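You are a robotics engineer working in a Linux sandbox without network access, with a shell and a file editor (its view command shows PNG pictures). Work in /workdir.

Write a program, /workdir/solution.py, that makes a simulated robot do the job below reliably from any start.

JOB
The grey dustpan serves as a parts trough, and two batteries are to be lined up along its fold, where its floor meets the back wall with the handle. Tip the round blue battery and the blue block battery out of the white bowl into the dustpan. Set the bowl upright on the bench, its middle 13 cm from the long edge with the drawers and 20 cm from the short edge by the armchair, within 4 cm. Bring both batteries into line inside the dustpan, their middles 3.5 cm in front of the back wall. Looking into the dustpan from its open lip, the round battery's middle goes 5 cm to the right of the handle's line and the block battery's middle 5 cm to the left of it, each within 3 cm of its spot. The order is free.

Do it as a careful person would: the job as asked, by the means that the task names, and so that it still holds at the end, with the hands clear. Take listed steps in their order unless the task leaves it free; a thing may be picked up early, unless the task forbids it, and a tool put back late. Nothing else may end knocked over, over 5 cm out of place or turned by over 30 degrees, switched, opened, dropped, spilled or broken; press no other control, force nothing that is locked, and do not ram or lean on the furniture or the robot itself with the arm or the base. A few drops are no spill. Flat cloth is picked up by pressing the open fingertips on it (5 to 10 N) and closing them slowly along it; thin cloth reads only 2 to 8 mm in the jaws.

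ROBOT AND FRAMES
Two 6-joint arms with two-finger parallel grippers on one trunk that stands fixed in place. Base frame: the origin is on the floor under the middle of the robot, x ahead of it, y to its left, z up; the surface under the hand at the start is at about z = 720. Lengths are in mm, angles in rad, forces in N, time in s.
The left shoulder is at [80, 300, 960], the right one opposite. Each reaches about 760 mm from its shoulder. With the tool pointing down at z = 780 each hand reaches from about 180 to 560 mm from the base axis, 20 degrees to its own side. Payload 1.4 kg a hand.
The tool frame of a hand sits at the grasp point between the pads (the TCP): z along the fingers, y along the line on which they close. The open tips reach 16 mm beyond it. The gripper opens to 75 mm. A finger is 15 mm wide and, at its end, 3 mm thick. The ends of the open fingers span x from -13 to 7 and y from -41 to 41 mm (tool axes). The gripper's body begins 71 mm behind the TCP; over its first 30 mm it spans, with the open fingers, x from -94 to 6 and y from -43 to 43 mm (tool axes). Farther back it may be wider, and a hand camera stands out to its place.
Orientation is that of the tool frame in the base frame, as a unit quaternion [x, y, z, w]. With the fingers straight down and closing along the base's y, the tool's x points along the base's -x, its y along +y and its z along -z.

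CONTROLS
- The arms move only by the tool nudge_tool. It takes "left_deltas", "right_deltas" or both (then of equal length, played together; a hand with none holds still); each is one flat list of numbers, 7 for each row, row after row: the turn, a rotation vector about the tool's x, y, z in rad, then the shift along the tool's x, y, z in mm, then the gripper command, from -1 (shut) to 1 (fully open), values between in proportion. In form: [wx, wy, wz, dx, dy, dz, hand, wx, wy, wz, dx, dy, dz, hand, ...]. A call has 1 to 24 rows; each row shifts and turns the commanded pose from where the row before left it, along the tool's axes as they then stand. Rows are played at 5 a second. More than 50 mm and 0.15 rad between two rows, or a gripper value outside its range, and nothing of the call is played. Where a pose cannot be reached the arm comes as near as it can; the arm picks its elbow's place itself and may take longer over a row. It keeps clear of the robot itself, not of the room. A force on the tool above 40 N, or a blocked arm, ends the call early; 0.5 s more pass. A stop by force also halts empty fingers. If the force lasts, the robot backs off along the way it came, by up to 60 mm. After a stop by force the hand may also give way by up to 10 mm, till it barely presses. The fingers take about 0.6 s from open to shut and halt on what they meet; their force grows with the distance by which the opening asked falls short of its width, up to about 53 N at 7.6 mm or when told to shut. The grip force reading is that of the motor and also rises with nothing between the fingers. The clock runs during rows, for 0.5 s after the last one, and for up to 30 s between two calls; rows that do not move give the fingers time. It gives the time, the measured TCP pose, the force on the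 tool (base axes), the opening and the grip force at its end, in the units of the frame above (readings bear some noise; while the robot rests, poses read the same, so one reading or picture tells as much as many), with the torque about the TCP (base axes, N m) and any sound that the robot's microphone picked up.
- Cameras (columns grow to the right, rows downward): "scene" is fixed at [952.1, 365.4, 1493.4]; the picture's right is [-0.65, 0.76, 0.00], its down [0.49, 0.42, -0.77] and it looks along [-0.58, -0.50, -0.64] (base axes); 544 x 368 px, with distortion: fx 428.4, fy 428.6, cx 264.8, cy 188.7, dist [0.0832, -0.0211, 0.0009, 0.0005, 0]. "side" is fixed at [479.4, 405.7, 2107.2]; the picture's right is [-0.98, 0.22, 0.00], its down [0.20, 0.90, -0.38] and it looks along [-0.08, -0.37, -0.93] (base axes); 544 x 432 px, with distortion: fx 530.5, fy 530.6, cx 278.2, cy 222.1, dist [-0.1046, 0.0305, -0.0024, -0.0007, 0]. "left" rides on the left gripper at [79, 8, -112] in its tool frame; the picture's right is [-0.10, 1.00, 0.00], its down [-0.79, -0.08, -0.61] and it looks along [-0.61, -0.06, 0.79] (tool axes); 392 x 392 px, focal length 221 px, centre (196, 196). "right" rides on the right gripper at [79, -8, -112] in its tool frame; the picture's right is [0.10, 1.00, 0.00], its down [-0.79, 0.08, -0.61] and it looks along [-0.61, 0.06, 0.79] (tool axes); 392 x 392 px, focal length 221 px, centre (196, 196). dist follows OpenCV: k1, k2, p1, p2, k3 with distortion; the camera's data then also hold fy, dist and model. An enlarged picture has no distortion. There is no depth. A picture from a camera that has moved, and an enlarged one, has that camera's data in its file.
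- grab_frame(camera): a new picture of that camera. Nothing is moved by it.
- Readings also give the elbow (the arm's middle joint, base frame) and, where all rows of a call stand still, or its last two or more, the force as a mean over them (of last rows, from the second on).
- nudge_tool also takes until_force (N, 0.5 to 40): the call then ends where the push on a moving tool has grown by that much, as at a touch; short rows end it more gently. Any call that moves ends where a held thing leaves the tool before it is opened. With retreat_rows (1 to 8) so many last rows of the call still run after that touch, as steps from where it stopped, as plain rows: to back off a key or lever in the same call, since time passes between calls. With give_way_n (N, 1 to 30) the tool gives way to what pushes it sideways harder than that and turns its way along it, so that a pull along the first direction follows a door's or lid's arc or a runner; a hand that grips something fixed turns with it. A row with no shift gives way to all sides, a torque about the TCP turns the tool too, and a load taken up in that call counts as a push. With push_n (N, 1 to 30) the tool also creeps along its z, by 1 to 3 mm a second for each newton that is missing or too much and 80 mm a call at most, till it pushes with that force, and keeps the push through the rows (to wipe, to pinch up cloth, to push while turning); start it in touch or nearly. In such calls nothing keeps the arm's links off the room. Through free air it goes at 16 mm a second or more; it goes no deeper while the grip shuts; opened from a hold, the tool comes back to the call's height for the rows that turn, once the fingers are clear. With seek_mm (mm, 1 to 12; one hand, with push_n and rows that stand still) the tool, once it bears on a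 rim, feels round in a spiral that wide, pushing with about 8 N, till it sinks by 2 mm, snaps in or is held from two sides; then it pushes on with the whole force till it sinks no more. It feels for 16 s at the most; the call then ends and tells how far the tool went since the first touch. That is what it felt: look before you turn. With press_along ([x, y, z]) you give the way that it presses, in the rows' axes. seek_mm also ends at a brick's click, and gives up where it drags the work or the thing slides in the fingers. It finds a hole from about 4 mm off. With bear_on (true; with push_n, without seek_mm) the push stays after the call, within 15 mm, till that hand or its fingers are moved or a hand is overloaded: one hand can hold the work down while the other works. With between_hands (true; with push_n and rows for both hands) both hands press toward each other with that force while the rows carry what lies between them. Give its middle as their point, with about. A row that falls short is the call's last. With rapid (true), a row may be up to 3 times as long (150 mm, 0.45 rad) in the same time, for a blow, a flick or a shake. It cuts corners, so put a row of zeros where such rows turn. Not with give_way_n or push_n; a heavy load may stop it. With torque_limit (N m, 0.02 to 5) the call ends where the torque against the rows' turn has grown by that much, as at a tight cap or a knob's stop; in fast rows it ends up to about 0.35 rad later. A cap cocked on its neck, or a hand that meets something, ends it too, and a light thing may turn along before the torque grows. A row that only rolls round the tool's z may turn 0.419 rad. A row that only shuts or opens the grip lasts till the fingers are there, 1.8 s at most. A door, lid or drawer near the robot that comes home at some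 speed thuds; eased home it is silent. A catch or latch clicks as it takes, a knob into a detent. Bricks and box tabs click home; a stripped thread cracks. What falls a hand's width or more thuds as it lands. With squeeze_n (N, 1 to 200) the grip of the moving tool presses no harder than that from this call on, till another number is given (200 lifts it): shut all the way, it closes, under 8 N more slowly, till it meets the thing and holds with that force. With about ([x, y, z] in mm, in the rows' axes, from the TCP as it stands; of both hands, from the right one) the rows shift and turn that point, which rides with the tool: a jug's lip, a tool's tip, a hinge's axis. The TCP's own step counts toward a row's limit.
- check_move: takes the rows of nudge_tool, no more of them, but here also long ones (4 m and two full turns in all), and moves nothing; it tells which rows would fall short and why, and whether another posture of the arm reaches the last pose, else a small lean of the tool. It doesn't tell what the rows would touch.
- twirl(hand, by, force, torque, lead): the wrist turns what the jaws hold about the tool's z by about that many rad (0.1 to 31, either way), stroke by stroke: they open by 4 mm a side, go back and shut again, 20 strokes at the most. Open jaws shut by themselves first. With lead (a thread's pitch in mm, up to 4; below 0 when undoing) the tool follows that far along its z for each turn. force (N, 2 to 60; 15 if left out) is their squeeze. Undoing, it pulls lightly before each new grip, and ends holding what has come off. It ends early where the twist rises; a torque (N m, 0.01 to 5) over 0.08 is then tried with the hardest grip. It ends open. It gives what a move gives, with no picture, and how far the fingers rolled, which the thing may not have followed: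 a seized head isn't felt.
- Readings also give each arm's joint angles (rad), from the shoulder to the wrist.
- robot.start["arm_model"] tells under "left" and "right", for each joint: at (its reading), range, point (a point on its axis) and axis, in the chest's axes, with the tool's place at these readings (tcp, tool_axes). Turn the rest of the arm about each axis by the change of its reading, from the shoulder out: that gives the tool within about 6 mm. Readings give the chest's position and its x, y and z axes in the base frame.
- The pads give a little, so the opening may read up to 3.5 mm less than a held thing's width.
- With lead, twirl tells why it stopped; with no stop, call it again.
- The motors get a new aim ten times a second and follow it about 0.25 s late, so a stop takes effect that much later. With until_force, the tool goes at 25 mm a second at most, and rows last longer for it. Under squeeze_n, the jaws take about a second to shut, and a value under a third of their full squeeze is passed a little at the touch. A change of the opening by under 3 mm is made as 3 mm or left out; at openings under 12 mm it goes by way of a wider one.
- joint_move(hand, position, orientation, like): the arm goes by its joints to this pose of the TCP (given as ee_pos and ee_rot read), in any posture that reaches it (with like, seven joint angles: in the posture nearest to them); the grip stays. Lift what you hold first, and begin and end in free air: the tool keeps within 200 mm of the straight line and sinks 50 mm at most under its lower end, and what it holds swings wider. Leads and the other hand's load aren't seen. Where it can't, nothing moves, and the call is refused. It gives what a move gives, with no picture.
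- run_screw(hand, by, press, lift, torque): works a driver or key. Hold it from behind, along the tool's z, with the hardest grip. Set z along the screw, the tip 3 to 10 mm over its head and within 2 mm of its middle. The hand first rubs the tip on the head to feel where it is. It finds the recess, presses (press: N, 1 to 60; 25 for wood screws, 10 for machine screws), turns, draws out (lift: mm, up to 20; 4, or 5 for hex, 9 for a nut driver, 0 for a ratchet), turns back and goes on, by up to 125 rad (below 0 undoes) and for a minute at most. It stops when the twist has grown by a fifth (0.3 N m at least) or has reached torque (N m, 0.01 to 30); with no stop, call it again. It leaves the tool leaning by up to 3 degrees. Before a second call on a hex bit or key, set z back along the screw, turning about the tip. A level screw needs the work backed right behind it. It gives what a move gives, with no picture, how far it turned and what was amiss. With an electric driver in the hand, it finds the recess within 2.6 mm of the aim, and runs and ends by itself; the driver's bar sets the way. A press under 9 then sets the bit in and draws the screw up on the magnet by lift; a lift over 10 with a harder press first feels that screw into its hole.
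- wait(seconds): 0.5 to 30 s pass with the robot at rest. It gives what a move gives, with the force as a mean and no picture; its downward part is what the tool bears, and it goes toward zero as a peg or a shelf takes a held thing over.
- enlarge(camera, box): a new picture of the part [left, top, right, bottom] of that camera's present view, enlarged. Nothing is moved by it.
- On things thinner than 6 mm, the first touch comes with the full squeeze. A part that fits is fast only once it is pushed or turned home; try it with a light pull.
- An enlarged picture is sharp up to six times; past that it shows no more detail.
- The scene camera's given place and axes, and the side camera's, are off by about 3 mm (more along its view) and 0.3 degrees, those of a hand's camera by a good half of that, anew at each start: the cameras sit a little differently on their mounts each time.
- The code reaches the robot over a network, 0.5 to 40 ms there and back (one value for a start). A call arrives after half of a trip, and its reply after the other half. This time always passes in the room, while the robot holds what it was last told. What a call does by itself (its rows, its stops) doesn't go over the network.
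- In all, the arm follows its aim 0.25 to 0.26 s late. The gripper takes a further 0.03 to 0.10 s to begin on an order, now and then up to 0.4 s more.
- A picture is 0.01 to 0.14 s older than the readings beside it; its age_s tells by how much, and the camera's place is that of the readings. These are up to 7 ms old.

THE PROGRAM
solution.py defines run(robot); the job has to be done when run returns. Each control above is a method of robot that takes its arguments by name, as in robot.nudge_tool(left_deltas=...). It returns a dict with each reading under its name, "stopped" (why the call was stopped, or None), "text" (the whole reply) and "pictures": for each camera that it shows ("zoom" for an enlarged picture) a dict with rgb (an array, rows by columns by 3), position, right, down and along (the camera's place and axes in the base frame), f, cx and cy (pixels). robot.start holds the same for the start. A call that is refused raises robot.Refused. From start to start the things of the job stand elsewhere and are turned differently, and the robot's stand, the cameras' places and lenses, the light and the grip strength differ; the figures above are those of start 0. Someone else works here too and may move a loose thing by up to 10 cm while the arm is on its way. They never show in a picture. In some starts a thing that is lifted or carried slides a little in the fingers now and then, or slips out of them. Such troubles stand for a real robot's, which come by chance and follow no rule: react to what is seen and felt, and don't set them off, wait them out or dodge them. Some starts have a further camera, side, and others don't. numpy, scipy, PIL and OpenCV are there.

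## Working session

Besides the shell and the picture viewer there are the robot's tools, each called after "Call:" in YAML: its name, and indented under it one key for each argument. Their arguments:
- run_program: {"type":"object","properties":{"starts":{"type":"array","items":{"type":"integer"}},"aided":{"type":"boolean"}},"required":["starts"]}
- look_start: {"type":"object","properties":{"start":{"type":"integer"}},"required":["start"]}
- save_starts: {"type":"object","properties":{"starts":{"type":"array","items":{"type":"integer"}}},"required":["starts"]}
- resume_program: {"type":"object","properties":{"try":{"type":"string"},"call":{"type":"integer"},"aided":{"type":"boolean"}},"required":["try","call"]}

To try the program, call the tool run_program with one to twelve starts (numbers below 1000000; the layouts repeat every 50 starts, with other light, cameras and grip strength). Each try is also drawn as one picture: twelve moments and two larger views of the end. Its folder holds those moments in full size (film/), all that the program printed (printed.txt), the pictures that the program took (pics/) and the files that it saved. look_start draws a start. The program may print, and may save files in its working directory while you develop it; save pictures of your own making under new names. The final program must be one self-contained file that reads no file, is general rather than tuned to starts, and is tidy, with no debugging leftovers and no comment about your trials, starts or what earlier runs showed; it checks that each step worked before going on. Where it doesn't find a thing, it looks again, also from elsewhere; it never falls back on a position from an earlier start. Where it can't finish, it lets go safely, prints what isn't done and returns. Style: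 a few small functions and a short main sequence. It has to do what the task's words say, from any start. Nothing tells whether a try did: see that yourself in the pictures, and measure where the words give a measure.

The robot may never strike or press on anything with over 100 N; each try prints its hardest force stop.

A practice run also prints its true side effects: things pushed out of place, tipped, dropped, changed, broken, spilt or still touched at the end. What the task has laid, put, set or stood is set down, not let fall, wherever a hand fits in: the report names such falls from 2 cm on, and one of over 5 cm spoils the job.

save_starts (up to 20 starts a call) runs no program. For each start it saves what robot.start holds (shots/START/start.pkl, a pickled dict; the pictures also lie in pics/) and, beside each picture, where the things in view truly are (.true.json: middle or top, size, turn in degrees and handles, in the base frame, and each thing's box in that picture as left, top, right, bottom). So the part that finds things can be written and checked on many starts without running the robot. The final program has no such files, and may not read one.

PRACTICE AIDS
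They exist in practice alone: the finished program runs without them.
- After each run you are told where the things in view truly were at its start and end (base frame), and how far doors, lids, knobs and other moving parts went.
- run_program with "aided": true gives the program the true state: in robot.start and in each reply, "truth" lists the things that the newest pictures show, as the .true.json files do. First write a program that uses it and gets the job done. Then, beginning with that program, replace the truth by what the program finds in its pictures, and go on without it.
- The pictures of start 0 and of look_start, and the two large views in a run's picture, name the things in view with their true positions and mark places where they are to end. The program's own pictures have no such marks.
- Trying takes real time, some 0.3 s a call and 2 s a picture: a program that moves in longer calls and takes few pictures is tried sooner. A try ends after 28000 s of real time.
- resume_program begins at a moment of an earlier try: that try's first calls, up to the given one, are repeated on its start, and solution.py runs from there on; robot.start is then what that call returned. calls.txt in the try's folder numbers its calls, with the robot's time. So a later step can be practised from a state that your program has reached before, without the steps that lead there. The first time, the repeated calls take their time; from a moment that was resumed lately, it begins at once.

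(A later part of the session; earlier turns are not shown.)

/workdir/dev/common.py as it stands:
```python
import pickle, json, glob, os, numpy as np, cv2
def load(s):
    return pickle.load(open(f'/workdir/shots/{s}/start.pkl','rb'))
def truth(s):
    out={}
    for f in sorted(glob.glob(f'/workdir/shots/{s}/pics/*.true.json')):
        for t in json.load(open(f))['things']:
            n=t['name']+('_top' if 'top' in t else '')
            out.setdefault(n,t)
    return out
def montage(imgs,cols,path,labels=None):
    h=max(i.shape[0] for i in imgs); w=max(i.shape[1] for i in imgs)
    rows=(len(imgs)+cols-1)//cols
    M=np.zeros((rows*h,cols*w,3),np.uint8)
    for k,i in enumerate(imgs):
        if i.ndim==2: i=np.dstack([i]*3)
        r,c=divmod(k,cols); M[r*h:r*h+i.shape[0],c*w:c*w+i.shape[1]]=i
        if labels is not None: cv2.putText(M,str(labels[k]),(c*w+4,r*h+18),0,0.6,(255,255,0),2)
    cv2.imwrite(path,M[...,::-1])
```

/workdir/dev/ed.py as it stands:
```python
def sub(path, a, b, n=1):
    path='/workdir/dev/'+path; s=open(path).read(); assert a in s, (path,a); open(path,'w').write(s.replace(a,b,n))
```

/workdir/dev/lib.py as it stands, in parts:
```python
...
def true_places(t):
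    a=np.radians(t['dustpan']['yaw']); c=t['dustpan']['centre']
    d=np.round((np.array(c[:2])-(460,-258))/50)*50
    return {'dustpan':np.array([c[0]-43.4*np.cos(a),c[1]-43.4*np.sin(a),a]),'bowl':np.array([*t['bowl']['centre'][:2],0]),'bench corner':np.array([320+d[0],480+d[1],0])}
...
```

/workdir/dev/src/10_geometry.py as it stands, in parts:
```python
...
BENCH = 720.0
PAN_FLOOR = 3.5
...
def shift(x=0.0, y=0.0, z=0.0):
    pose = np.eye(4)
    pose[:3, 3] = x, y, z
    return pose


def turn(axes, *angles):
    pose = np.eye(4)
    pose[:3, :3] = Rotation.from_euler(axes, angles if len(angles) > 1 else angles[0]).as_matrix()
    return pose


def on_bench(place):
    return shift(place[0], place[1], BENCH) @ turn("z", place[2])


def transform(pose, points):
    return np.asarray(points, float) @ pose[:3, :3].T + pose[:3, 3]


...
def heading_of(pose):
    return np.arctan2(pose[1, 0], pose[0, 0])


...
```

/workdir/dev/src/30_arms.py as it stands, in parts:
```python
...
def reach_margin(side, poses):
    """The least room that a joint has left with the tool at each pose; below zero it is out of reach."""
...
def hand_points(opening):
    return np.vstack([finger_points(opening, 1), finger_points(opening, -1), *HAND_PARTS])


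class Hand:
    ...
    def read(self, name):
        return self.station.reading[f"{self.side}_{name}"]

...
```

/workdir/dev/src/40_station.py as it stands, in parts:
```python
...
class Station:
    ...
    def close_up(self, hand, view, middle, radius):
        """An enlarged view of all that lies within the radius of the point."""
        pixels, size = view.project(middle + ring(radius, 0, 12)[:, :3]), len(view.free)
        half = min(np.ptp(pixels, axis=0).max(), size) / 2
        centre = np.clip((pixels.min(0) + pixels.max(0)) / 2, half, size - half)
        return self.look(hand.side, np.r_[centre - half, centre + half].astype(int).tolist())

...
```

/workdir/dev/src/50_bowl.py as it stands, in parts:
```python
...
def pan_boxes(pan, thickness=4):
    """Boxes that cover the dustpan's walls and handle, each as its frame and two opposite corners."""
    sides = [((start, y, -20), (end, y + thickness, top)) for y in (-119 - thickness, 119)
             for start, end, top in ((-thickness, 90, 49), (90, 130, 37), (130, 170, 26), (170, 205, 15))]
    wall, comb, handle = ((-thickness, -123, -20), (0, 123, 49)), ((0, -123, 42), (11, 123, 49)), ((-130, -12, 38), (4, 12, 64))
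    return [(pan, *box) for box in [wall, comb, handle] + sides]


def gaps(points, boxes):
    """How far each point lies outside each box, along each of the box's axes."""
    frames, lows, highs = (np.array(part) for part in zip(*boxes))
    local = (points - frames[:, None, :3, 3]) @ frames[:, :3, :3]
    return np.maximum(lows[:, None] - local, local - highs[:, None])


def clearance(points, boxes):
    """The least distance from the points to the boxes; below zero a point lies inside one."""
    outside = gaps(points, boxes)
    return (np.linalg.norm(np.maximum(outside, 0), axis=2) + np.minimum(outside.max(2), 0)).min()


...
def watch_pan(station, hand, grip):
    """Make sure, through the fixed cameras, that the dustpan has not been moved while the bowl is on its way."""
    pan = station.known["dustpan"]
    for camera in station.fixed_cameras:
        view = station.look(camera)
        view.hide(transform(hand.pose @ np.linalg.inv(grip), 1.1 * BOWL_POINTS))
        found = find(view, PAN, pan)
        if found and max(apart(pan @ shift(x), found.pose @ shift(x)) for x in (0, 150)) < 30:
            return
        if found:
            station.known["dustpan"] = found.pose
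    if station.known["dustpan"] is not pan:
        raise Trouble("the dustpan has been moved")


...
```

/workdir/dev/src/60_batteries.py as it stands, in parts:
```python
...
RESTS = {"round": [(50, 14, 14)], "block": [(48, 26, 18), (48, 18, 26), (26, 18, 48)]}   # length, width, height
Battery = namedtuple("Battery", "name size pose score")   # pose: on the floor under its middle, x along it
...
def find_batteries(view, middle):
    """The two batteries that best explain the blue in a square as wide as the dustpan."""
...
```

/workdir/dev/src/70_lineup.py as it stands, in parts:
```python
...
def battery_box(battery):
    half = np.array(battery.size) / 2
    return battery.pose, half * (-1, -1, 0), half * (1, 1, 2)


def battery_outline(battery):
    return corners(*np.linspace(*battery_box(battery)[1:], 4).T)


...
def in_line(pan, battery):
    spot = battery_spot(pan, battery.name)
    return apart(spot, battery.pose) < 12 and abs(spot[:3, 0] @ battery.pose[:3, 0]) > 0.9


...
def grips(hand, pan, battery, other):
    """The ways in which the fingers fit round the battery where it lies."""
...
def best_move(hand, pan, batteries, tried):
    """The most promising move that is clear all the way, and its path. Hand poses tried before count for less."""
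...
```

```bash
cd /workdir/dev; cat src/60_batteries.py src/70_lineup.py src/90_main.py
```

```text
# ---------------------------------------------------------------- seeing the batteries

RESTS = {"round": [(50, 14, 14)], "block": [(48, 26, 18), (48, 18, 26), (26, 18, 48)]}   # length, width, height
Battery = namedtuple("Battery", "name size pose score")   # pose: on the floor under its middle, x along it


@lru_cache
def skin(name, size):
    """Points on the battery's blue skin with their normals, scaled by area; and points along its edges."""
    if name == "round":
        hoop = ring(7, 0, 12)[:, [2, 0, 1]]
        points = np.vstack([hoop + (x, 0, 7) for x in np.arange(-23, 15, 4)])
        edges = mirrored(((-25, 7, 7), (15, 7, 7)), ((-25, 0, 10), (-25, 6, 10)), ((15, 0, 10), (15, 6, 10)))
        return points, np.tile(hoop * 2.1, (10, 1)), edges
    x, y, z = half = np.minimum(size, 44) / 2
    points, normals = [], []
    for normal in np.vstack([np.eye(3), -np.eye(3)[:2]]):
        counts = np.where(normal, 1, np.round(half / 2.2))
        face = corners(*((np.arange(n) + 0.5) * 2 / n - 1 for n in counts)) + normal
        points.append(face * half + (0, 0, z))
        normals.append(np.tile(normal * np.prod(np.where(normal, 1, 2 * half)) / len(face), (len(face), 1)))
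    edges = mirrored(((-x, y, 2 * z), (x, y, 2 * z)), ((-x, 0, 2 * z), (-x, y, 2 * z)), ((x, 0, 2 * z), (x, y, 2 * z)))
    return np.vstack(points), np.vstack(normals), edges


def best_placing(view, votes, name, size, middles, yaws):
    """The placing of a battery that covers the most blue and whose edges lie best on the picture's."""
    points, normals, edges = skin(name, size)
    sight = view.eye[:3, 3] - middles
    options = []
    for turned in (turn("z", yaw) for yaw in yaws):
        areas = np.maximum(sight / np.linalg.norm(sight, axis=1, keepdims=True) @ transform(turned, normals).T, 0)
        scores = (areas * sample(votes, view.project(middles[:, None] + transform(turned, points)))).sum(1)
        scores += 300 * alignment(view, middles[:, None] + transform(turned, edges[:, :3]), transform(turned, edges[:, 3:]))
        options.append(Battery(name, size, shift(*middles[scores.argmax()]) @ turned, scores.max()))
    return max(options, key=lambda battery: battery.score)


def refined(view, votes, battery):
    for mm, rad in ((2, 0.08), (0.7, 0.03)):
        steps = np.arange(-2, 3)
        middles = battery.pose[:3, 3] + corners(steps * mm, steps * mm, [0])
        battery = best_placing(view, votes, battery.name, battery.size, middles, heading_of(battery.pose) + steps * rad)
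    return battery


def right_way_round(view, battery):
    """The round battery's bare end lies on that side of the blue where the picture is shaded like a cylinder."""
    cap = np.array([[(x, 7 * np.sin(a), 7 + 7 * np.cos(a)) for a in np.linspace(-1.2, 1.2, 9)] for x in np.arange(17.5, 24, 1.5)])

    def shading(pose):
        return np.abs(np.diff(np.median(sample(view.lab[..., 0], view.project(transform(pose, cap))), axis=0))).sum()

    flipped = battery.pose @ shift(-10) @ turn("z", np.pi)
    return battery._replace(pose=max(battery.pose, flipped, key=shading)) if battery.name == "round" else battery


def without(view, votes, battery):
    outline = view.project(transform(battery.pose, skin(battery.name, battery.size)[0]))
    return cv2.fillConvexPoly(votes.copy(), cv2.convexHull(outline.round().astype(np.int32)), -0.4)


def blue_votes(view):
    """For each pixel, how much it speaks for a battery's skin; print and highlights within the blue count too."""
    votes = np.clip(2 * (view.blueness - np.percentile(view.blueness, 60)) / np.minimum(22 / view.brightness, 0.16) - 2, -0.7, 1)
    votes = np.where(binary_fill_holes(votes > 0), np.maximum(votes, 0.6), votes)
    return cv2.GaussianBlur(votes * view.free, (0, 0), 2)


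def holds_battery(station, hand):
    view = station.inspect(BOWL, hand)
    inside = transform(station.known["bowl"], (0, 0, 15))
    view = station.close_up(hand, view, inside, 65)
    steps = np.arange(-60, 61, 3)
    points = np.array([point for point in corners(steps, steps, [0]) if np.linalg.norm(point) < 65])
    return (sample(blue_votes(view), view.project(inside + points)[None]) > 0.7).sum() > 20


def convincing(battery):
    return battery.score > 0.25 * battery.size[0] * battery.size[1]


def find_batteries(view, middle):
    """The two batteries that best explain the blue in a square as wide as the dustpan."""
    votes, steps = blue_votes(view), np.arange(-115, 116, 5)
    grid = transform(middle, corners(steps, steps, [0]))
    grid = grid[sample(cv2.dilate(votes, np.ones((9, 9))), view.project(grid + (0, 0, 16))[:, None])[:, 0] > 0.5]

    def best(name, votes, sizes):
        return max((refined(view, votes, best_placing(view, votes, name, size, grid, np.arange(0, np.pi, np.pi / 14)))
                    for size in sizes), key=lambda battery: battery.score)

    pairs = []
    for name, size in [(name, size) for name in RESTS for size in RESTS[name]] if len(grid) else []:
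        first, other = best(name, votes, [size]), "block" if name == "round" else "round"
        second = best(other, without(view, votes, first), RESTS[other])
        first = refined(view, without(view, votes, second), first)
        pairs.append((first, refined(view, without(view, votes, first), second)))
    pair = max(pairs, key=lambda pair: sum(max(battery.score, 0) for battery in pair), default=())
    return {battery.name: right_way_round(view, battery) for battery in pair if convincing(battery)}


def find_again(view, battery, other):
    """The battery as a closer view shows it, near where it was and the same way round."""
    votes, steps = without(view, blue_votes(view), other), np.arange(-15, 16, 3)
    middles, yaws = battery.pose[:3, 3] + corners(steps, steps, [0]), heading_of(battery.pose) + np.arange(-0.2, 0.21, 0.1)
    return refined(view, votes, best_placing(view, votes, battery.name, battery.size, middles, yaws))


def locate_batteries(station, hand):
    """Both batteries, looked for from above, then under the comb on the back wall, then beyond the lip."""
    view, batteries = station.inspect(PAN, hand), {}
    for x, lean in ((95, 0), (95, 0.45), (200, 0)):
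        middle = shift(x, 0, PAN_FLOOR)
        if not view:
            hand.travel(lookout(hand.side, station.known["dustpan"] @ middle @ turn("y", lean), 300))
            view = station.spot(PAN, hand.side) or station.look(hand.side)
        middle = station.known["dustpan"] @ middle
        view, batteries = None, batteries | find_batteries(station.close_up(hand, view, middle[:3, 3], 125), middle)
        if len(batteries) == 2 and (lean or x > 95 or all(depth(station.known["dustpan"], b.pose) > 20 for b in batteries.values())):
            return batteries
    raise Trouble("a battery is not to be seen")


# ---------------------------------------------------------------- moving the batteries

LEANS = (0, 0.3, 0.55, -0.3)
Grip = namedtuple("Grip", "pose width opening room merit")     # pose: of the tool, in the battery's frame
Move = namedtuple("Move", "battery other grip goal merit")


def battery_box(battery):
    half = np.array(battery.size) / 2
    return battery.pose, half * (-1, -1, 0), half * (1, 1, 2)


def battery_outline(battery):
    return corners(*np.linspace(*battery_box(battery)[1:], 4).T)


def battery_spot(pan, name):
    return pan @ shift(*BATTERY_SPOTS[name], PAN_FLOOR) @ turn("z", np.pi / 2)


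def in_line(pan, battery):
    spot = battery_spot(pan, battery.name)
    return apart(spot, battery.pose) < 12 and abs(spot[:3, 0] @ battery.pose[:3, 0]) > 0.9


def hand_room(hand, pan, pose, openings, other):
    """The room that the hand has at the pose, up to 7 mm. The tips may graze a wall or nudge the other battery."""
    strain = min(reach_margin(hand.side, np.array([pose, pose @ HOVER])).min() - 0.2, 0)
    if strain < -0.15:
        return -np.inf
    points = transform(pose, np.vstack([hand_points(opening) for opening in openings]))
    tips, walls = points[:, 2] < BENCH + 25, pan_boxes(pan, thickness=30)
    return min(7, clearance(points[~tips], walls), clearance(points, walls + [battery_box(other)]) + 3) + 10 * strain


def grips(hand, pan, battery, other):
    """The ways in which the fingers fit round the battery where it lies."""
    for quarter, tilt, lean, slide, play in product(range(4), (0, -0.3, 0.3), LEANS, (0, -0.3, 0.3), (20, 11)):
        length, width = np.roll(battery.size[:2], quarter).tolist()
        if (width + play) * abs(tilt) < battery.size[2] - 5:
            pose = turn("z", quarter * np.pi / 2) @ shift(slide * length, 0, 7) @ turn("xy", tilt, lean) @ shift(z=10) @ DOWN
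            room = hand_room(hand, pan, battery.pose @ pose, (width + play, width), other)
            yield Grip(pose, width, width + play, room, 0.15 * play - 6 * abs(tilt) - 3 * abs(lean) - 4 * abs(slide))


def straddles(hand, pan, battery, other):
    """The ways in which the nearly shut fingertips can bear on the battery's back, to drag it."""
    for yaw, tilt, lean, slide in product((0, np.pi), (0, -0.25, 0.25, -0.4, 0.4, -0.55, 0.55), LEANS, (0, -14, 14)):
        pose = turn("z", yaw) @ shift(slide, 0, battery.size[2] - 7) @ turn("xy", tilt, lean) @ shift(z=22) @ DOWN
        room = hand_room(hand, pan, battery.pose @ pose, (7,), other)
        yield Grip(pose, 0, 7, min(room, 4), 5 - 10 * abs(tilt) - 3 * abs(lean) - abs(slide) / 14)


def is_ready(pan, battery):
    """Whether the battery is on its spot or lies the right way round on the open floor."""
    local = np.linalg.inv(pan) @ battery.pose
    return in_line(pan, battery) or 75 < local[0, 3] < 150 and abs(local[1, 3]) < 70 and abs(local[1, 0]) > 0.9


def places(pan, battery, other):
    """Free places to put the battery, with their merits: its spot, or the open floor, where it can be gripped anew."""
    spot = battery_spot(pan, battery.name)
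    goals = [(spot @ turn("z", yaw), 8) for yaw in (0, np.pi) if not in_line(pan, battery)]
    for (x, y), quarter in product(((90, 50), (90, -50), (130, 0)), range(4)):
        goal = pan @ shift(x, y, PAN_FLOOR) @ turn("z", quarter * np.pi / 2)
        merit = apart(goal, other.pose) / 20 - 30 if is_ready(pan, battery) else 2 - apart(goal, spot) / 50
        goals.append((goal, merit + quarter % 2))
    cornered = clearance(transform(battery.pose, battery_outline(battery)), pan_boxes(pan)) < 12
    return [(goal, merit + 12 * cornered) for goal, merit in goals
            if clearance(transform(goal, battery_outline(battery)), [battery_box(other)]) > 8]


def strokes(pan, battery, other):
    """Places to drag the battery to, roughly along its length; the more room it has there, the better."""
    boxes = pan_boxes(pan, thickness=100) + [battery_box(other), (pan, (168, -200, -50), (400, 200, 50))]
    for yaw, length in product((0, -0.35, 0.35), (-55, 55)):
        goal = battery.pose @ turn("z", yaw) @ shift(length)
        room = clearance(transform(goal, battery_outline(battery)), boxes)
        if room > -12 and not is_ready(pan, battery):
            yield goal, min(room, 25) / 4 - 12


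def battery_path(hand, pan, move):
    """The lowest clear way for the hand: out from the walls, across and in again. None if there is none."""
    battery, grip, paths = move.battery, move.grip, []
    if not grip.width:
        return [move.goal @ grip.pose] if hand_room(hand, pan, move.goal @ grip.pose, (grip.opening,), move.other) > 1.5 else None
    if hand_room(hand, pan, move.goal @ grip.pose, (grip.width + 13,), move.other) < 4:
        return None
    points = np.vstack([battery_outline(battery), transform(grip.pose, hand_points(grip.width))])
    walls, other = pan_boxes(pan, thickness=30), [battery_box(move.other)]
    to_walls, to_other = (min(clearance(transform(battery.pose, points), boxes) - 2, 6) for boxes in (walls, other))
    start = shift(*-10 * (battery.pose @ grip.pose)[:3, 2]) @ battery.pose
    for depth, aside in product((0, 70, 105, 140), (0, -35, 35)):
        outs = [shift(*pan[:3, :2] @ (max(depth - (np.linalg.inv(pan) @ end)[0, 3], 0), y)) @ end
                for end, y in ((start, aside), (move.goal, 0))]
        poses = raised(through([start, *outs, move.goal]), points, other, room=10, beside=max(to_other, 0.1))
        swept = np.vstack([transform(pose, points) for pose in poses])
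        if reach_margin(hand.side, poses @ grip.pose).min() > 0.05 and clearance(swept, walls) > to_walls:
            paths.append(poses @ grip.pose)
    return min(paths, key=lambda path: path[:, 2, 3].max() + len(path), default=None)


def best_move(hand, pan, batteries, tried):
    """The most promising move that is clear all the way, and its path. Hand poses tried before count for less."""
    moves = []
    for (battery, other), (holds, goals) in product(permutations(batteries.values()), ((grips, places), (straddles, strokes))):
        for grip, (goal, merit) in product([grip for grip in holds(hand, pan, battery, other) if grip.room > 1.5], goals(pan, battery, other)):
            repeats = sum(separation(battery.pose @ grip.pose, pose) < 20 for pose in tried)
            moves.append(Move(battery, other, grip, goal, grip.room + grip.merit + merit - 4 * repeats))
    for move in sorted(moves, key=lambda move: -move.merit):
        path = battery_path(hand, pan, move)
        if path is not None:
            return move, path
    raise Trouble("the fingers cannot get at a battery")


def reach_battery(station, hand, move):
    """Bring the fingers down to the battery after a second look. Returns how the dustpan's pose was corrected."""
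    battery, pan = move.battery, station.known["dustpan"]
    hand.set_opening(move.grip.opening)
    hand.travel(battery.pose @ move.grip.pose @ HOVER, within=5)
    view = station.spot(PAN, hand.side) or station.look(hand.side)
    change = station.known["dustpan"] @ np.linalg.inv(pan)
    expected, other = (each._replace(pose=change @ each.pose) for each in (battery, move.other))
    seen = find_again(station.close_up(hand, view, expected.pose[:3, 3], 55), expected, other)
    if not convincing(seen) or apart(seen.pose, battery.pose) > 30:
        raise Trouble(f"the {battery.name} battery is no longer where it was")
    pose = seen.pose @ move.grip.pose
    station.tried.append(pose)
    hand.move(pose @ HOVER, within=4)
    hand.touch_down(pose, up=-pose[:3, 2])
    return change


def move_battery(station, hand, move, path):
    change = reach_battery(station, hand, move)
    if not move.grip.width:
        end = offset(hand.pose, difference(move.battery.pose @ move.grip.pose, path[0]))
        for press in (4, 0):
            hand.glide([shift(z=hand.pose[2, 3] - end[2, 3] - press) @ end], pace=0.2)
    elif hand.close() > 8:
        hand.carry(change @ path)
        hand.touch_down(change @ move.goal @ move.grip.pose)
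        hand.set_opening(hand.read("width") + 13)
    else:
        raise Trouble(f"the fingers missed the {move.battery.name} battery")
    hand.move(hand.pose @ HOVER, pace=0.5, within=20)


# ---------------------------------------------------------------- the job
# Each step looks whether its goal is reached. If not, it makes one attempt and returns False.

def survey(station):
    station.seek(CORNER, station.use("left"))
    station.seek(BOWL, station.use("right"))
    return True


def tip_batteries(station):
    hand = station.use("right")
    station.inspect(PAN, hand)
    if not holds_battery(station, hand):
        return True
    route = pouring_route(station, hand)
    if route:
        pour(station, hand, route)
    else:
        move_bowl(station, station.use("left"), handover_place(station))
    return False


def put_bowl_away(station):
    """The bowl and the bench's corner are measured in one picture, so that the camera's own error drops out."""
    hand = station.use("left")
    seen = find(station.inspect(CORNER, hand), BOWL, station.known.get("bowl"))
    spot = station.known["bench corner"] @ shift(*BOWL_SPOT)
    if seen and apart(spot, seen.pose) < 16:
        return True
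    if seen:
        station.known["bowl"] = shift(*seen.pose[:3, 3])
    else:
        station.seek(BOWL, hand)
    if carrying_route(station, hand, spot):
        move_bowl(station, hand, spot)
    else:
        move_bowl(station, station.use("right"), handover_place(station))
    return False


def line_up(station):
    hand = station.use("right")
    batteries, pan = locate_batteries(station, hand), station.known["dustpan"]
    if all(in_line(pan, battery) for battery in batteries.values()):
        return True
    move_battery(station, hand, *best_move(hand, pan, batteries, station.tried))
    return False


def withdraw(station):
    for hand in station.hands.values():
        hand.park()
    return True


def accomplish(station, step, rounds):
    """Repeat the step until it finds its goal reached, each time with free hands."""
    for _ in range(rounds):
        try:
            for hand in station.hands.values():
                hand.recover()
            if step(station):
                return True
        except (Trouble, station.robot.Refused) as trouble:
            print(f"{step.__name__}: {trouble}")
    return False


def run(robot):
    station = Station(robot)
    tipped_out = accomplish(station, survey, 3) and accomplish(station, tip_batteries, 10)
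    if tipped_out:
        accomplish(station, put_bowl_away, 6)
    done = {
        "tipping the batteries into the dustpan": tipped_out,
        "lining the batteries up": tipped_out and accomplish(station, line_up, 20),
        "setting the bowl on its spot": tipped_out and accomplish(station, put_bowl_away, 6),
        "drawing the hands back": accomplish(station, withdraw, 3),
    }
    missing = [goal for goal, reached in done.items() if not reached]
    print("Not done: " + "; ".join(missing) if missing else "Done.")
```

```bash
cd /workdir/dev; cat t24.py; cat t11.py; cat lib.py; cat ed.py; cat build.sh; cat score.py; ls /workdir /workdir/runs | head -150
```

```text
from lib import *
import types
print([j['range'] for j in load(0)['arm_model']['right']['joints']] if 'joints' in load(0)['arm_model']['right'] else load(0)['arm_model']['right'].keys())
hand=types.SimpleNamespace(side='right'); seen=set()
LEANS=(0,.3,.42,.55,-.3)
for s in range(40):
    P=true_places(truth(s))['dustpan']; key=tuple(P.round())
    if key in seen: continue
    seen.add(key); pan=on_bench(P); o=[]
    for v in (-60,-30,0,30,60):
        for a in (85,95):
            b=Battery('round',RESTS['round'][0],pan@shift(8,v,PAN_FLOOR)@turn('z',np.radians(a)),1); ot=Battery('block',RESTS['block'][0],pan@shift(150,0,PAN_FLOOR),1)
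            r=max(g.room for g in grips(hand,pan,b,ot)); o.append('%4.1f'%r if r>-5 else '   .')
    print('%2d'%s,P.round(),*o)
# offline: planner on random battery placings
from lib import *
import time,types
rng=np.random.default_rng(int(sys.argv[1])); hand=types.SimpleNamespace(side='right'); N=int(sys.argv[2]); t0=time.time(); n=0; nd=0
for k in range(N):
    s=rng.integers(40); pan=on_bench(true_places(truth(s))['dustpan']); mode=k%3
    while True:
        B={}
        for name in RESTS:
            size=RESTS[name][rng.integers(2) if name=='block' else 0]; wide=name=='round' and mode==0
            B[name]=Battery(name,size,pan@shift(rng.uniform(7,110 if mode!=1 else 50),rng.uniform(-112,112) if wide else rng.normal(0,30),PAN_FLOOR)@turn('z',rng.uniform(0,np.pi)),1)
        a,b=B.values(); cl=lambda x,bx:clearance(transform(x.pose,battery_outline(x)),bx)
        w=[cl(x,pan_boxes(pan,30)) for x in(a,b)]; m=min(cl(a,[battery_box(b)]),cl(b,[battery_box(a)]))
        if min(w)>0 and m>0 and [w[0]<2,min(w)<2 and m<4,m<3][mode]: break
    o=['%d,%d|%d'%(*(np.linalg.inv(pan)@x.pose)[:2,3],np.degrees(heading_of(np.linalg.inv(pan)@x.pose))) for x in B.values()]; odd=False
    for step in range(8):
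        if all(in_line(pan,x) for x in B.values()): break
        try: t,path=best_move(hand,pan,B,[])
        except Trouble as e: o.append('NONE'); odd=True; break
        n+=1; B[t.battery.name]=t.battery._replace(pose=t.goal); g=np.linalg.inv(pan)@t.goal; odd|=step>3; nd+=not t.grip.width
        o.append('%s w%d l%.1f>%d,%d %s'%(t.battery.name[0],t.grip.width,np.arccos(-t.grip.pose[2,2]),round(g[0,3]),round(g[1,3]),'h%.0f'%(path[:,2,3].max()-740) if t.grip.width else 'DRAG'))
    if odd: print(s,mode,' | '.join(o),flush=True)
print(n/N,nd/N,(time.time()-t0)/n)
import glob,sys
sys.path.insert(0,'/workdir/dev')
from common import load,truth,montage,pickle,json,os
for f in sorted(glob.glob('/workdir/dev/src/*.py')): exec(compile(open(f).read(),f,'exec'))
np.set_printoptions(suppress=True,linewidth=200,precision=2)
def true_places(t):
    a=np.radians(t['dustpan']['yaw']); c=t['dustpan']['centre']
    d=np.round((np.array(c[:2])-(460,-258))/50)*50
    return {'dustpan':np.array([c[0]-43.4*np.cos(a),c[1]-43.4*np.sin(a),a]),'bowl':np.array([*t['bowl']['centre'][:2],0]),'bench corner':np.array([320+d[0],480+d[1],0])}
def paint(view,pts,mount=None,col=(255,0,0),im=None):
    if im is None: im=view.picture['rgb'].copy(); im[view.free==0]=im[view.free==0]//2+np.uint8([0,40,0])
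    for u in view.project(pts,mount):
        if abs(u).max()<5000: cv2.circle(im,tuple(u.round().astype(int).tolist()),1,col,-1)
    return im
def logs(run):
    return pickle.load(open(glob.glob(f'/workdir/runs/{run}/log.pkl')[0],'rb'))
def view_of(e,fitted=False):
    v=View(e['picture']); v.on_mount=e['on_mount']; v.doubt=e['doubt']; v.free=e['free']; v.set_mount(e.get('fit_mount',e['mount']) if fitted else e['mount']); return v
def true_pose(t):
    a=np.radians(t['yaw']); c=t['centre']
    return on_bench((c[0]-43.4*np.cos(a),c[1]-43.4*np.sin(a),a)) if t['name']=='dustpan' else on_bench((c[0],c[1],a))
SH={s.name:s for s in (PAN,BOWL,CORNER)}
def sub(path, a, b, n=1):
    path='/workdir/dev/'+path; s=open(path).read(); assert a in s, (path,a); open(path,'w').write(s.replace(a,b,n))
#!/bin/bash
cd /workdir; if [ "$1" = final ]; then cat dev/src/*.py > solution.py; else cat dev/src/*.py dev/tail.py > solution.py; fi; python3 -c "import ast;ast.parse(open('solution.py').read())"; wc -l solution.py
# final state by the last logged truth: python3 score.py PREFIX
from lib import *
for r in sorted(glob.glob('/workdir/runs/%s*/log.pkl'%sys.argv[1]),key=lambda r:int(r.split('/')[3].split('start')[1])):
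    r=r.split('/')[3]; s=int(r.split('start')[1]); T={}
    for e in logs(r): T.update(e['truth'])
    t=truth(s%50); c=np.array(t['middle bench drawer']['centre'][:2])-(498,-295)+(320,490) if 'middle bench drawer' in t else true_places(t)['bench corner'][:2]+(0,10)
    P=np.linalg.inv(true_pose(T['dustpan'])); txt=open('/workdir/runs/%s/log.txt'%r).read()
    print(s,'bowl',np.array(T['bowl']['centre'][:2])-c-(130,-200),'aa',(transform(P,T['aa battery']['centre'])[:2]-(35,50)).round(),'bl',(transform(P,T['block battery']['centre'])[:2]-(35,-50)).round(),
      'pan',round(apart(true_pose(T['dustpan']),true_pose(t['dustpan']))),'grips',txt.count('> grip_bowl'),'moves',txt.count('transfer'),'drags',txt.count('DRAG'),'nf',txt.count('NOT FOUND'),'!!',txt.count('!!'))
/workdir:
dev
pics
runs
shots
solution.py
start0

/workdir/runs:
003_start2
004_start2
005_start2
005_start3
005_start5
005_start9
006_start2
007_start0
008_start1
009_start2
009_start3
009_start32
009_start4
009_start5
009_start6
009_start8
009_start9
010_start2
011_start10
011_start11
011_start12
011_start13
011_start14
011_start15
011_start16
011_start7
012_start13
012_start16
012_start17
012_start18
012_start19
012_start20
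012_start21
012_start22
012_start23
012_start24
013_start16
014_start20
015_start24
016_start16
017_start20
018_start16
019_start20
020_start24
021_start19
022_start13
022_start17
022_start25
022_start26
022_start27
022_start32
022_start33
022_start37
023_start28
023_start29
023_start30
023_start31
023_start34
023_start35
023_start36
023_start38
023_start39
023_start50
023_start51
023_start53
```

```bash
cd /workdir/dev; python3 - <<'E'
from ed import sub
sub('src/60_batteries.py','''def locate_batteries(station, hand):''','''def from_wall(pan, pose):
    return (np.linalg.inv(pan) @ pose)[0, 3]


def locate_batteries(station, hand):''') if 'def locate_batteries' in open('src/60_batteries.py').read() else None
E
grep -n "def locate_batteries\|def find_again" src/*.py; python3 t24.py | head -30
```

```text
src/70_lineup.py:3:def find_again(view, battery, other):
src/70_lineup.py:10:def locate_batteries(station, hand):
dict_keys(['at', 'range', 'point', 'axis', 'slides', 'tcp', 'tool_axes'])
 0 [ 460. -301.    2.]  0.7  0.7  3.1  3.2  3.2  3.2  3.2  3.1  0.7  0.7
 1 [ 410. -351.    2.]  0.7  0.7  3.1  3.2  3.2  3.2  3.2  3.1  0.7  0.7
 5 [ 510. -301.    2.] -3.3  0.1  0.7  3.2  3.2  3.2  3.2  3.1  0.7  0.7
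 7 [ 429. -245.    2.]  0.7  0.7  3.1  3.2  3.2  3.2  3.2  3.1  0.7  0.7
 8 [ 410. -251.    2.]  0.7  0.7  3.1  3.2  3.2  3.2  3.2  3.1  0.7  0.7
 9 [ 479. -239.   -2.]  0.7  0.7  3.1  3.2  3.2  3.2  3.2  3.1  0.7  0.7
11 [ 460. -351.    2.]  0.7  0.7  3.1  3.2  3.2  3.2  3.2  3.1  0.7  0.7
16 [ 510. -251.    2.] -4.2 -3.2 -2.5  0.7  0.7  3.2  2.9  3.1  0.7  0.7
17 [ 460. -251.    2.]  0.7  0.7  2.2  3.2  3.2  3.2  3.2  3.1  0.7  0.7
27 [ 410. -301.    2.]  0.7  0.7  3.1  3.2  3.2  3.2  3.2  3.1  0.7  0.7
32 [430. -90.  -2.]    .  0.7  2.3  3.2  2.6  3.2  2.8  3.1 -0.0  0.7
33 [ 425. -116.   -2.]  0.4  0.7  3.1  3.2  3.2  3.2  3.2  3.1  0.7  0.7
34 [ 374. -314.    2.]  0.7  0.7  3.1  3.2  3.2  3.2  3.2  3.1  0.7  0.7
37 [ 431. -167.   -2.]  0.7  0.7  3.1  3.2  3.2  3.2  3.2  3.1  0.7  0.7
```

```bash
cd /workdir/dev; cat > t25.py <<'E'
from lib import *
import types
hand=types.SimpleNamespace(side='right')
LEANS=(0,.3,.42,.55,-.3)
pan=on_bench(true_places(truth(0))['dustpan'])
for v in (0,30,45,60,75,90):
    b=Battery('round',RESTS['round'][0],pan@shift(8,v,PAN_FLOOR)@turn('z',np.radians(90)),1); ot=Battery('block',RESTS['block'][0],pan@shift(150,0,PAN_FLOOR),1)
    G=sorted(grips(hand,pan,b,ot),key=lambda g:-g.room)[:3]
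    for g in G:
        pose=b.pose@g.pose; P=transform(pose,np.vstack([hand_points(o) for o in (g.opening,g.width)])); walls=pan_boxes(pan,30)
        out=gaps(P,walls); d=np.linalg.norm(np.maximum(out,0),axis=2)+np.minimum(out.max(2),0); d=d+3*(P[:,2]<BENCH+25)
        i,j=np.unravel_index(d.argmin(),d.shape)
        print(v,'room %.1f'%g.room,g.width,g.opening,'z',(np.linalg.inv(pan)@pose)[:3,2].round(2),'x',(np.linalg.inv(pan)@pose)[:3,0].round(2),'box',i,transform(np.linalg.inv(pan),P[j]).round(),'tool',transform(np.linalg.inv(pose),P[j]).round(),'reach %.2f'%reach_margin('right',pose))
E
python3 t25.py
```

```text
0 room 6.1 50 70 z [-0.52  0.   -0.85] x [-0.85  0.    0.52] box 0 [  3. -25.   9.] tool [  7. -25.  16.] reach 0.71
0 room 6.1 50 61 z [-0.52  0.   -0.85] x [-0.85  0.    0.52] box 0 [  3. -25.   9.] tool [  7. -25.  16.] reach 0.71
0 room 3.5 50 70 z [-0.3   0.   -0.96] x [-0.96  0.    0.3 ] box 1 [ 14. -48.  41.] tool [  7. -48. -20.] reach 0.76
30 room 6.1 50 70 z [-0.52  0.   -0.85] x [-0.85  0.    0.52] box 0 [3. 5. 9.] tool [  7. -25.  16.] reach 0.79
30 room 6.1 50 61 z [-0.52  0.   -0.85] x [-0.85  0.    0.52] box 0 [3. 5. 9.] tool [  7. -25.  16.] reach 0.79
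30 room 3.5 50 70 z [-0.3   0.   -0.96] x [-0.96  0.    0.3 ] box 1 [ 14. -18.  41.] tool [  7. -48. -20.] reach 0.78
45 room 3.5 50 70 z [-0.3   0.   -0.96] x [-0.96  0.    0.3 ] box 1 [14. -3. 41.] tool [  7. -48. -20.] reach 0.79
45 room 3.5 50 61 z [-0.3   0.   -0.96] x [-0.96  0.    0.3 ] box 1 [14.  2. 41.] tool [  7. -43. -20.] reach 0.79
45 room 0.4 50 70 z [-0.3   0.   -0.96] x [-0.96  0.    0.3 ] box 1 [11. 70. 45.] tool [  7.  25. -24.] reach 0.78
60 room 3.5 50 70 z [-0.3   0.   -0.96] x [-0.96  0.    0.3 ] box 1 [14. 12. 41.] tool [  7. -48. -20.] reach 0.80
60 room 3.5 50 61 z [-0.3   0.   -0.96] x [-0.96  0.    0.3 ] box 1 [14. 17. 41.] tool [  7. -43. -20.] reach 0.80
60 room 0.4 50 70 z [-0.3   0.   -0.96] x [-0.96  0.    0.3 ] box 1 [11. 85. 45.] tool [  7.  25. -24.] reach 0.79
75 room -2.5 50 61 z [ 0.  0. -1.] x [-1.  0.  0.] box 1 [  8. 106.  44.] tool [ -0.  30. -24.] reach 0.64
75 room -2.5 50 61 z [ 0.  0. -1.] x [-1.  0.  0.] box 1 [  5. 106.  44.] tool [  7.  30. -24.] reach 0.66
75 room -3.2 50 61 z [ 0.  0. -1.] x [-1.  0.  0.] box 0 [-3. 32. 40.] tool [  7. -43. -20.] reach 0.63
90 room -7.7 14 25 z [-0.3   0.   -0.96] x [0. 1. 0.] box 0 [-8. 97. 26.] tool [  7. -20.  -0.] reach 0.98
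90 room -7.7 14 25 z [-0.3  -0.28 -0.91] x [ 0.    0.96 -0.3 ] box 0 [-8. 94. 25.] tool [ -0. -20.   0.] reach 0.76
90 room -7.7 14 25 z [-0.3   0.28 -0.91] x [0.   0.96 0.3 ] box 0 [ -8. 107.  27.] tool [  7. -20.   0.] reach 0.60
```

```bash
cd /workdir/dev; python3 - <<'E'
from ed import sub
f='src/70_lineup.py'
sub(f,'''def locate_batteries(station, hand):''','''def from_wall(pan, pose):
    return (np.linalg.inv(pan) @ pose)[0, 3]


def locate_batteries(station, hand):''')
sub(f,'''        middle = station.known["dustpan"] @ middle
        view, batteries = None, batteries | find_batteries(station.close_up(hand, view, middle[:3, 3], 125), middle)
        if len(batteries) == 2 and (lean or x > 95 or all(depth(station.known["dustpan"], b.pose) > 20 for b in batteries.values())):
            return batteries
''','''        pan = station.known["dustpan"]
        batteries |= find_batteries(station.close_up(hand, view, (pan @ middle)[:3, 3], 125), pan @ middle)
        under_comb = x == 95 and not lean and any(from_wall(pan, each.pose) < 20 for each in batteries.values())
        if len(batteries) == 2 and not under_comb:
            return batteries
        view = None
''')
sub(f,'max(depth - (np.linalg.inv(pan) @ end)[0, 3], 0)','max(depth - from_wall(pan, end), 0)')
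sub(f,'LEANS = (0, 0.3, 0.55, -0.3)','LEANS = (0, 0.3, 0.42, 0.55, -0.3)')
sub(f,'merit + 12 * cornered','merit + 20 * cornered')
sub(f,'''        for grip, (goal, merit) in product([grip for grip in holds(hand, pan, battery, other) if grip.room > 1.5], goals(pan, battery, other)):
''','''        fitting = [grip for grip in holds(hand, pan, battery, other) if grip.room > -1]
        for grip, (goal, merit) in product(fitting, goals(pan, battery, other)):
''')
E
cat > t26.py <<'E'
# fold cases with noise
from lib import *
import time,types
rng=np.random.default_rng(int(sys.argv[1])); hand=types.SimpleNamespace(side='right'); N=int(sys.argv[2]); t0=time.time(); n=0
for k in range(N):
    s=rng.integers(40); pan=on_bench(true_places(truth(s))['dustpan'])
    while True:
        B={'round':Battery('round',RESTS['round'][0],pan@shift(7.5+rng.normal(0,1.5),rng.uniform(-92,92),PAN_FLOOR)@turn('z',np.pi/2+rng.normal(0,.035)),1),
           'block':Battery('block',RESTS['block'][rng.integers(2)],pan@shift(rng.uniform(30,100),rng.normal(0,25),PAN_FLOOR)@turn('z',rng.uniform(0,np.pi)),1)}
        a,b=B.values(); cl=lambda x,bx:clearance(transform(x.pose,battery_outline(x)),bx)
        if min(cl(a,[battery_box(b)]),cl(b,[battery_box(a)]))>0: break
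    o=['%d,%d|%d'%(*(np.linalg.inv(pan)@x.pose)[:2,3],np.degrees(heading_of(np.linalg.inv(pan)@x.pose))) for x in B.values()]; tried=[]
    for step in range(7):
        if all(in_line(pan,x) for x in B.values()): break
        try: t,path=best_move(hand,pan,B,tried)
        except Trouble as e: o.append('NONE'); break
        tried.append(t.battery.pose@t.grip.pose)
        n+=1; B[t.battery.name]=t.battery._replace(pose=t.goal); g=np.linalg.inv(pan)@t.goal
        o.append('%s w%d r%.0f l%.1f>%d,%d%s'%(t.battery.name[0],t.grip.width,t.grip.room,np.arccos(-t.grip.pose[2,2]),round(g[0,3]),round(g[1,3]),'' if t.grip.width else ' DRAG'))
    print(s,' | '.join(o),flush=True)
print(n/N,(time.time()-t0)/n)
E
(python3 t26.py 1 14 > o1.txt & python3 t26.py 2 14 > o2.txt; wait); cat o1.txt o2.txt
```

```text
18 8,-65|87 | 51,11|148 | r w50 r-1 l0.3>90,50 | b w18 r7 l0.4>35,-50 | r w50 r7 l0.0>35,50
10 8,-86|90 | 67,-18|141 | b w26 r7 l0.0>90,-50 | r w0 r1 l0.6>27,-35 DRAG | r w50 r7 l0.3>35,50 | b w48 r7 l0.0>35,-50
4 8,-67|89 | 44,-6|135 | r w50 r-0 l0.3>90,50 | b w26 r7 l0.0>90,-50 | r w50 r7 l0.0>35,50 | b w48 r7 l0.0>35,-50
2 9,88|84 | 80,-4|49 | b w48 r7 l0.0>35,-50 | r w0 r3 l0.5>23,35 DRAG | r w50 r7 l0.3>35,50
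29 7,-70|87 | 84,51|165 | b w48 r7 l0.0>90,-50 | r w0 r0 l0.6>29,-20 DRAG | r w50 r7 l0.3>35,50 | b w48 r7 l0.0>35,-50
17 6,-7|90 | 74,-30|106 | r w50 r5 l0.4>35,50 | b w48 r7 l0.0>35,-50
32 6,1|90 | 82,-12|147 | r w50 r1 l0.3>35,50 | b w48 r7 l0.0>35,-50
2 7,-56|91 | 43,21|153 | r w50 r5 l0.4>90,50 | b w18 r7 l0.3>35,-50 | r w50 r7 l0.0>35,50
26 5,-40|89 | 86,-41|27 | r w50 r3 l0.4>35,50 | b w48 r7 l0.3>35,-50
25 9,72|88 | 31,22|165 | b w18 r1 l0.3>90,-50 | b w48 r7 l0.0>35,-50 | r w0 r3 l0.5>27,20 DRAG | r w50 r7 l0.3>35,50
23 5,70|89 | 83,-40|149 | b w48 r7 l0.3>35,-50 | r w0 r-1 l0.5>23,19 DRAG | r w50 r5 l0.4>35,50
9 8,59|88 | 52,11|32 | r w50 r3 l0.3>90,50 | b w26 r7 l0.0>90,-50 | r w50 r7 l0.0>35,50 | b w48 r7 l0.0>35,-50
15 7,-90|89 | 37,-3|68 | b w48 r7 l0.3>35,-50 | b w48 r7 l0.0>90,50 | b w48 r7 l0.0>35,-50 | b w48 r7 l0.3>90,50 | b w48 r7 l0.0>35,-50 | b w48 r7 l0.3>90,50 | b w48 r7 l0.3>35,-50
16 5,28|88 | 74,16|61 | b w48 r7 l0.0>35,-50 | r w50 r3 l0.4>35,50
3.357142857142857 2.158871752150515
33 6,57|85 | 72,28|33 | r w50 r2 l0.4>130,0 | b w48 r7 l0.3>35,-50 | r w50 r7 l0.0>35,50
35 7,28|91 | 40,-8|120 | b w48 r6 l0.0>35,-50 | r w50 r5 l0.4>35,50
37 7,86|88 | 57,-22|62 | b w48 r7 l0.3>35,-50 | r w0 r0 l0.6>25,34 DRAG | r w50 r6 l0.3>35,50
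23 7,50|87 | 94,51|124 | r w50 r5 l0.4>35,50 | b w48 r7 l0.0>35,-50
28 5,-54|90 | 77,18|115 | r w50 r3 l0.4>130,0 | r w50 r7 l0.0>35,50 | b w48 r7 l0.0>35,-50
18 7,17|87 | 60,6|110 | r w50 r4 l0.4>90,50 | b w48 r7 l0.0>35,-50 | r w50 r7 l0.0>35,50
3 5,35|91 | 66,33|18 | r w50 r3 l0.4>130,0 | b w48 r7 l0.0>35,-50 | r w50 r7 l0.0>35,50
20 9,-8|90 | 88,2|175 | r w50 r1 l0.3>35,50 | b w48 r7 l0.0>35,-50
31 7,-17|88 | 42,-4|108 | b w48 r7 l0.0>35,-50 | r w0 r2 l0.5>28,34 DRAG | r w50 r7 l0.4>35,50
6 7,61|87 | 61,-60|111 | r w50 r4 l0.4>35,50 | b w48 r7 l0.0>35,-50
25 9,46|88 | 73,-1|173 | r w50 r3 l0.3>90,50 | b w48 r7 l0.0>35,-50 | r w50 r7 l0.0>35,50
21 10,10|90 | 50,-17|141 | r w50 r-0 l0.3>35,50 | b w26 r7 l0.0>90,-50 | b w48 r7 l0.0>35,-50
3 6,-90|88 | 37,28|176 | b w26 r7 l0.0>90,-50 | b w48 r7 l0.0>35,-50 | b w48 r7 l0.0>90,50 | b w48 r7 l0.0>35,-50 | b w48 r7 l0.3>90,50 | b w48 r7 l0.0>35,-50 | b w48 r7 l0.3>90,50
14 9,-82|90 | 55,-5|1 | b w26 r7 l0.0>90,-50 | r w0 r2 l0.6>28,-31 DRAG | r w50 r7 l0.3>35,50 | b w48 r7 l0.0>35,-50
3.0714285714285716 1.497015265531318
```

```bash
cd /workdir/dev; cat tail.py only_lineup.py; grep -n "line_up\|locate" ../runs/023_start53/log.txt | head -5; ls ../runs/023_start53; head -c 600 ../runs/023_start53/calls.txt
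```

```text
# ==== development only
import pickle, time, traceback
LOG, TXT, STATE = [], [], {}
np.set_printoptions(suppress=True, linewidth=200)
def note(*a): TXT.append(' '.join(str(x) for x in a))
def true_things(r):
    return {t['name']: t for t in r.get('truth', []) if 'centre' in t}
def true_pose(t):
    a = np.radians(t['yaw']); c = t['centre']
    return on_bench((c[0] - 43.4 * np.cos(a), c[1] - 43.4 * np.sin(a), a)) if t['name'] == 'dustpan' else on_bench((c[0], c[1], a))
def brief(r):
    return ' '.join('%s(%d,%d,%d|%d,%d)' % (k[:3], *t['centre'], t['yaw'], t['tilt']) for k, t in true_things(r).items() if k in ('bowl', 'dustpan', 'aa battery', 'block battery'))
def wrap_method(cls, name, after):
    old = getattr(cls, name)
    def new(self, *a, **k):
        try: out = old(self, *a, **k)
        except Trouble as e:
            note('  !!', name, e); raise
        after(self, out, *a, **k); return out
    setattr(cls, name, new)
def after_look(s, v, camera, box=None):
    LOG.append(dict(camera=camera, box=box, picture=v.picture, mount=v.mount.copy(), on_mount=v.on_mount, doubt=v.doubt, free=v.free, known=dict(s.known), tag=STATE.get('tag'), truth=true_things(STATE['pic']),
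                    reading={k: x for k, x in s.reading.items() if k not in ('pictures', 'text')}))
    note('#%d look' % (len(LOG) - 1), camera, box or '', 't=%.0f' % STATE['pic'].get('time', -1), brief(STATE['pic']))
def after_spot(s, v, shape, camera):
    if not v: return note('   spot', shape.name, 'NOT FOUND')
    t = true_things(STATE['pic']).get(shape.name); p = s.known[shape.name]; h = s.hands.get(camera)
    LOG[-1].update(fit_mount=v.mount.copy(), shape=shape.name, fit_pose=p)
    note('   spot', shape.name, p[:2, 3].round(), np.degrees(heading_of(p)).round(1), 'err', (p - true_pose(t))[:2, 3].round() if t else '', np.round(STATE['fit'][2:], 2),
         *(('err', h.error[:3].round(), np.degrees(h.error[3:]).round(1)) if h else ()))
def after_glide(h, out, path, pace=1):
    e = difference(path[-1], h.pose); l = difference(h.command, h.read_pose)
    note('      %s t=%.1f' % (h.side[0], h.station.reading['time']), path[-1][:3, 3].round(), 'err', e[:3].round(), np.degrees(e[3:]).round(), 'lag', l[:3].round(), 'F', np.round(h.read('contact_force')), 'w', h.read('width'), 'm %.2f' % reach_margin(h.side, h.read_pose),
         *[x for x in h.station.reading['text'].split('\n') if 'sound' in x or 'thud' in x])
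wrap_method(Station, 'look', after_look); wrap_method(Station, 'spot', after_spot); wrap_method(Hand, 'glide', after_glide)
wrap_method(Hand, 'carry', lambda h, out, p: note('   carried')); wrap_method(Hand, 'touch_down', lambda h, out, p, **k: note('   touched', (h.pose - p)[:3, 3].round()))
wrap_method(Hand, 'set_opening', lambda h, out, o: note('      open', round(o), '->', h.read('width')))
def traced(f):
    def g(*a, **k):
        STATE['tag'] = f.__name__; note('>', f.__name__); return f(*a, **k)
    g.__name__ = f.__name__; return g
for n in ('survey tip_batteries put_bowl_away grip_bowl set_bowl_down watch_pan line_up reach_battery').split():
    if n in globals(): globals()[n] = traced(globals()[n])
_find = find
def find(*a):
    f = STATE['fit'] = _find(*a)
    if STATE.get('tag') == 'watch_pan': note('   watch', *(((f.pose - a[2])[:2, 3].round(), np.round(f[2:], 2)) if f else ['none']))
    return STATE['fit']
_holds = holds_battery
def holds_battery(station, hand):
    r = _holds(station, hand); note('   holds', r); LOG[-1]['tag'] = 'holds'; return r
def pan_local(pan, pose):
    l = np.linalg.inv(pan) @ pose; return '(%d,%d|%d)' % (round(l[0, 3]), round(l[1, 3]), np.degrees(heading_of(l)))
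def truth_local():
    T = true_things(STATE['pic'])
    if 'dustpan' not in T: return ''
    P = np.linalg.inv(true_pose(T['dustpan']))
    return 'true ' + ' '.join('%s%s' % (k[:2], (transform(P, T[k]['centre'])).round().astype(int)) for k in ('aa battery', 'block battery') if k in T)
_locate = locate_batteries
def locate_batteries(station, hand):
    B = _locate(station, hand); LOG[-1]['batteries'] = [tuple(b) for b in B.values()]
    note('   batteries', *['%s %s %s s=%d' % (b.name, b.size[2], pan_local(station.known['dustpan'], b.pose), b.score) for b in B.values()], truth_local()); return B
_best_move = best_move
def best_move(hand, pan, batteries, tried):
    t, path = _best_move(hand, pan, batteries, tried); g = t.grip
    note('   transfer', t.battery.name, 'w', g.width, 'o', g.opening, 'room %.1f merit %.1f' % (g.room, t.merit), 'lean %.2f' % np.arccos(-g.pose[2, 2]), '->', pan_local(pan, t.goal), 'n', len(path), 'h %.0f' % (path[:, 2, 3].max() - 740) if g.width else 'DRAG'); return t, path
_convincing = convincing
def convincing(b):
    LOG[-1].setdefault('batteries', []).append(tuple(b))
    if STATE.get('tag') == 'reach_battery': note('   seen', b.name, pan_local(LOG[-1]['known']['dustpan'], b.pose), 's=%d' % b.score, truth_local())
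    return _convincing(b)
class Spy:
    def __init__(s, r): s.r = r
    def __getattr__(s, n):
        f = getattr(s.r, n)
        if n not in ('grab_frame', 'enlarge'): return f
        def g(**k):
            STATE['pic'] = f(**k); return STATE['pic']
        return g
_run = run
def run(robot):
    robot = Spy(robot)
    t0 = time.process_time()
    try: _run(robot)
    except Exception: note(traceback.format_exc()); print(traceback.format_exc()[-600:])
    finally:
        note('cpu', time.process_time() - t0)
        pickle.dump(LOG, open('log.pkl', 'wb')); open('log.txt', 'w').write('\n'.join(TXT) + '\n')
def _run(robot):
    station = Station(robot)
    station.seek(PAN, station.hands['right'])
    print(accomplish(station, line_up, 7))
160:> line_up
219:> line_up
274:> line_up
291:> line_up
346:> line_up
calls.txt
film
film.png
log.pkl
log.txt
pics
printed.txt
solution.py
1 2.8 s nudge_tool
2 4.5 s nudge_tool
3 4.5 s grab_frame
4 7.7 s nudge_tool
5 7.7 s grab_frame
6 8.0 s grab_frame
7 14.1 s nudge_tool
8 14.1 s grab_frame
9 17.9 s nudge_tool
10 17.9 s grab_frame
11 18.0 s enlarge
12 19.4 s nudge_tool
13 23.1 s nudge_tool
14 24.2 s nudge_tool
15 25.2 s nudge_tool
16 25.2 s grab_frame
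17 26.2 s nudge_tool
18 27.5 s nudge_tool
19 28.9 s nudge_tool
20 28.9 s grab_frame
21 30.1 s nudge_tool
22 31.4 s nudge_tool
23 32.7 s nudge_tool
24 33.7 s nudge_tool
25 33.7 s grab_frame
26 35.1 s nudge_tool
27 37.0 s nudge_tool
28 39.0 s nudge_tool
29 40.9 s nudge_tool
30 42.8 s
```

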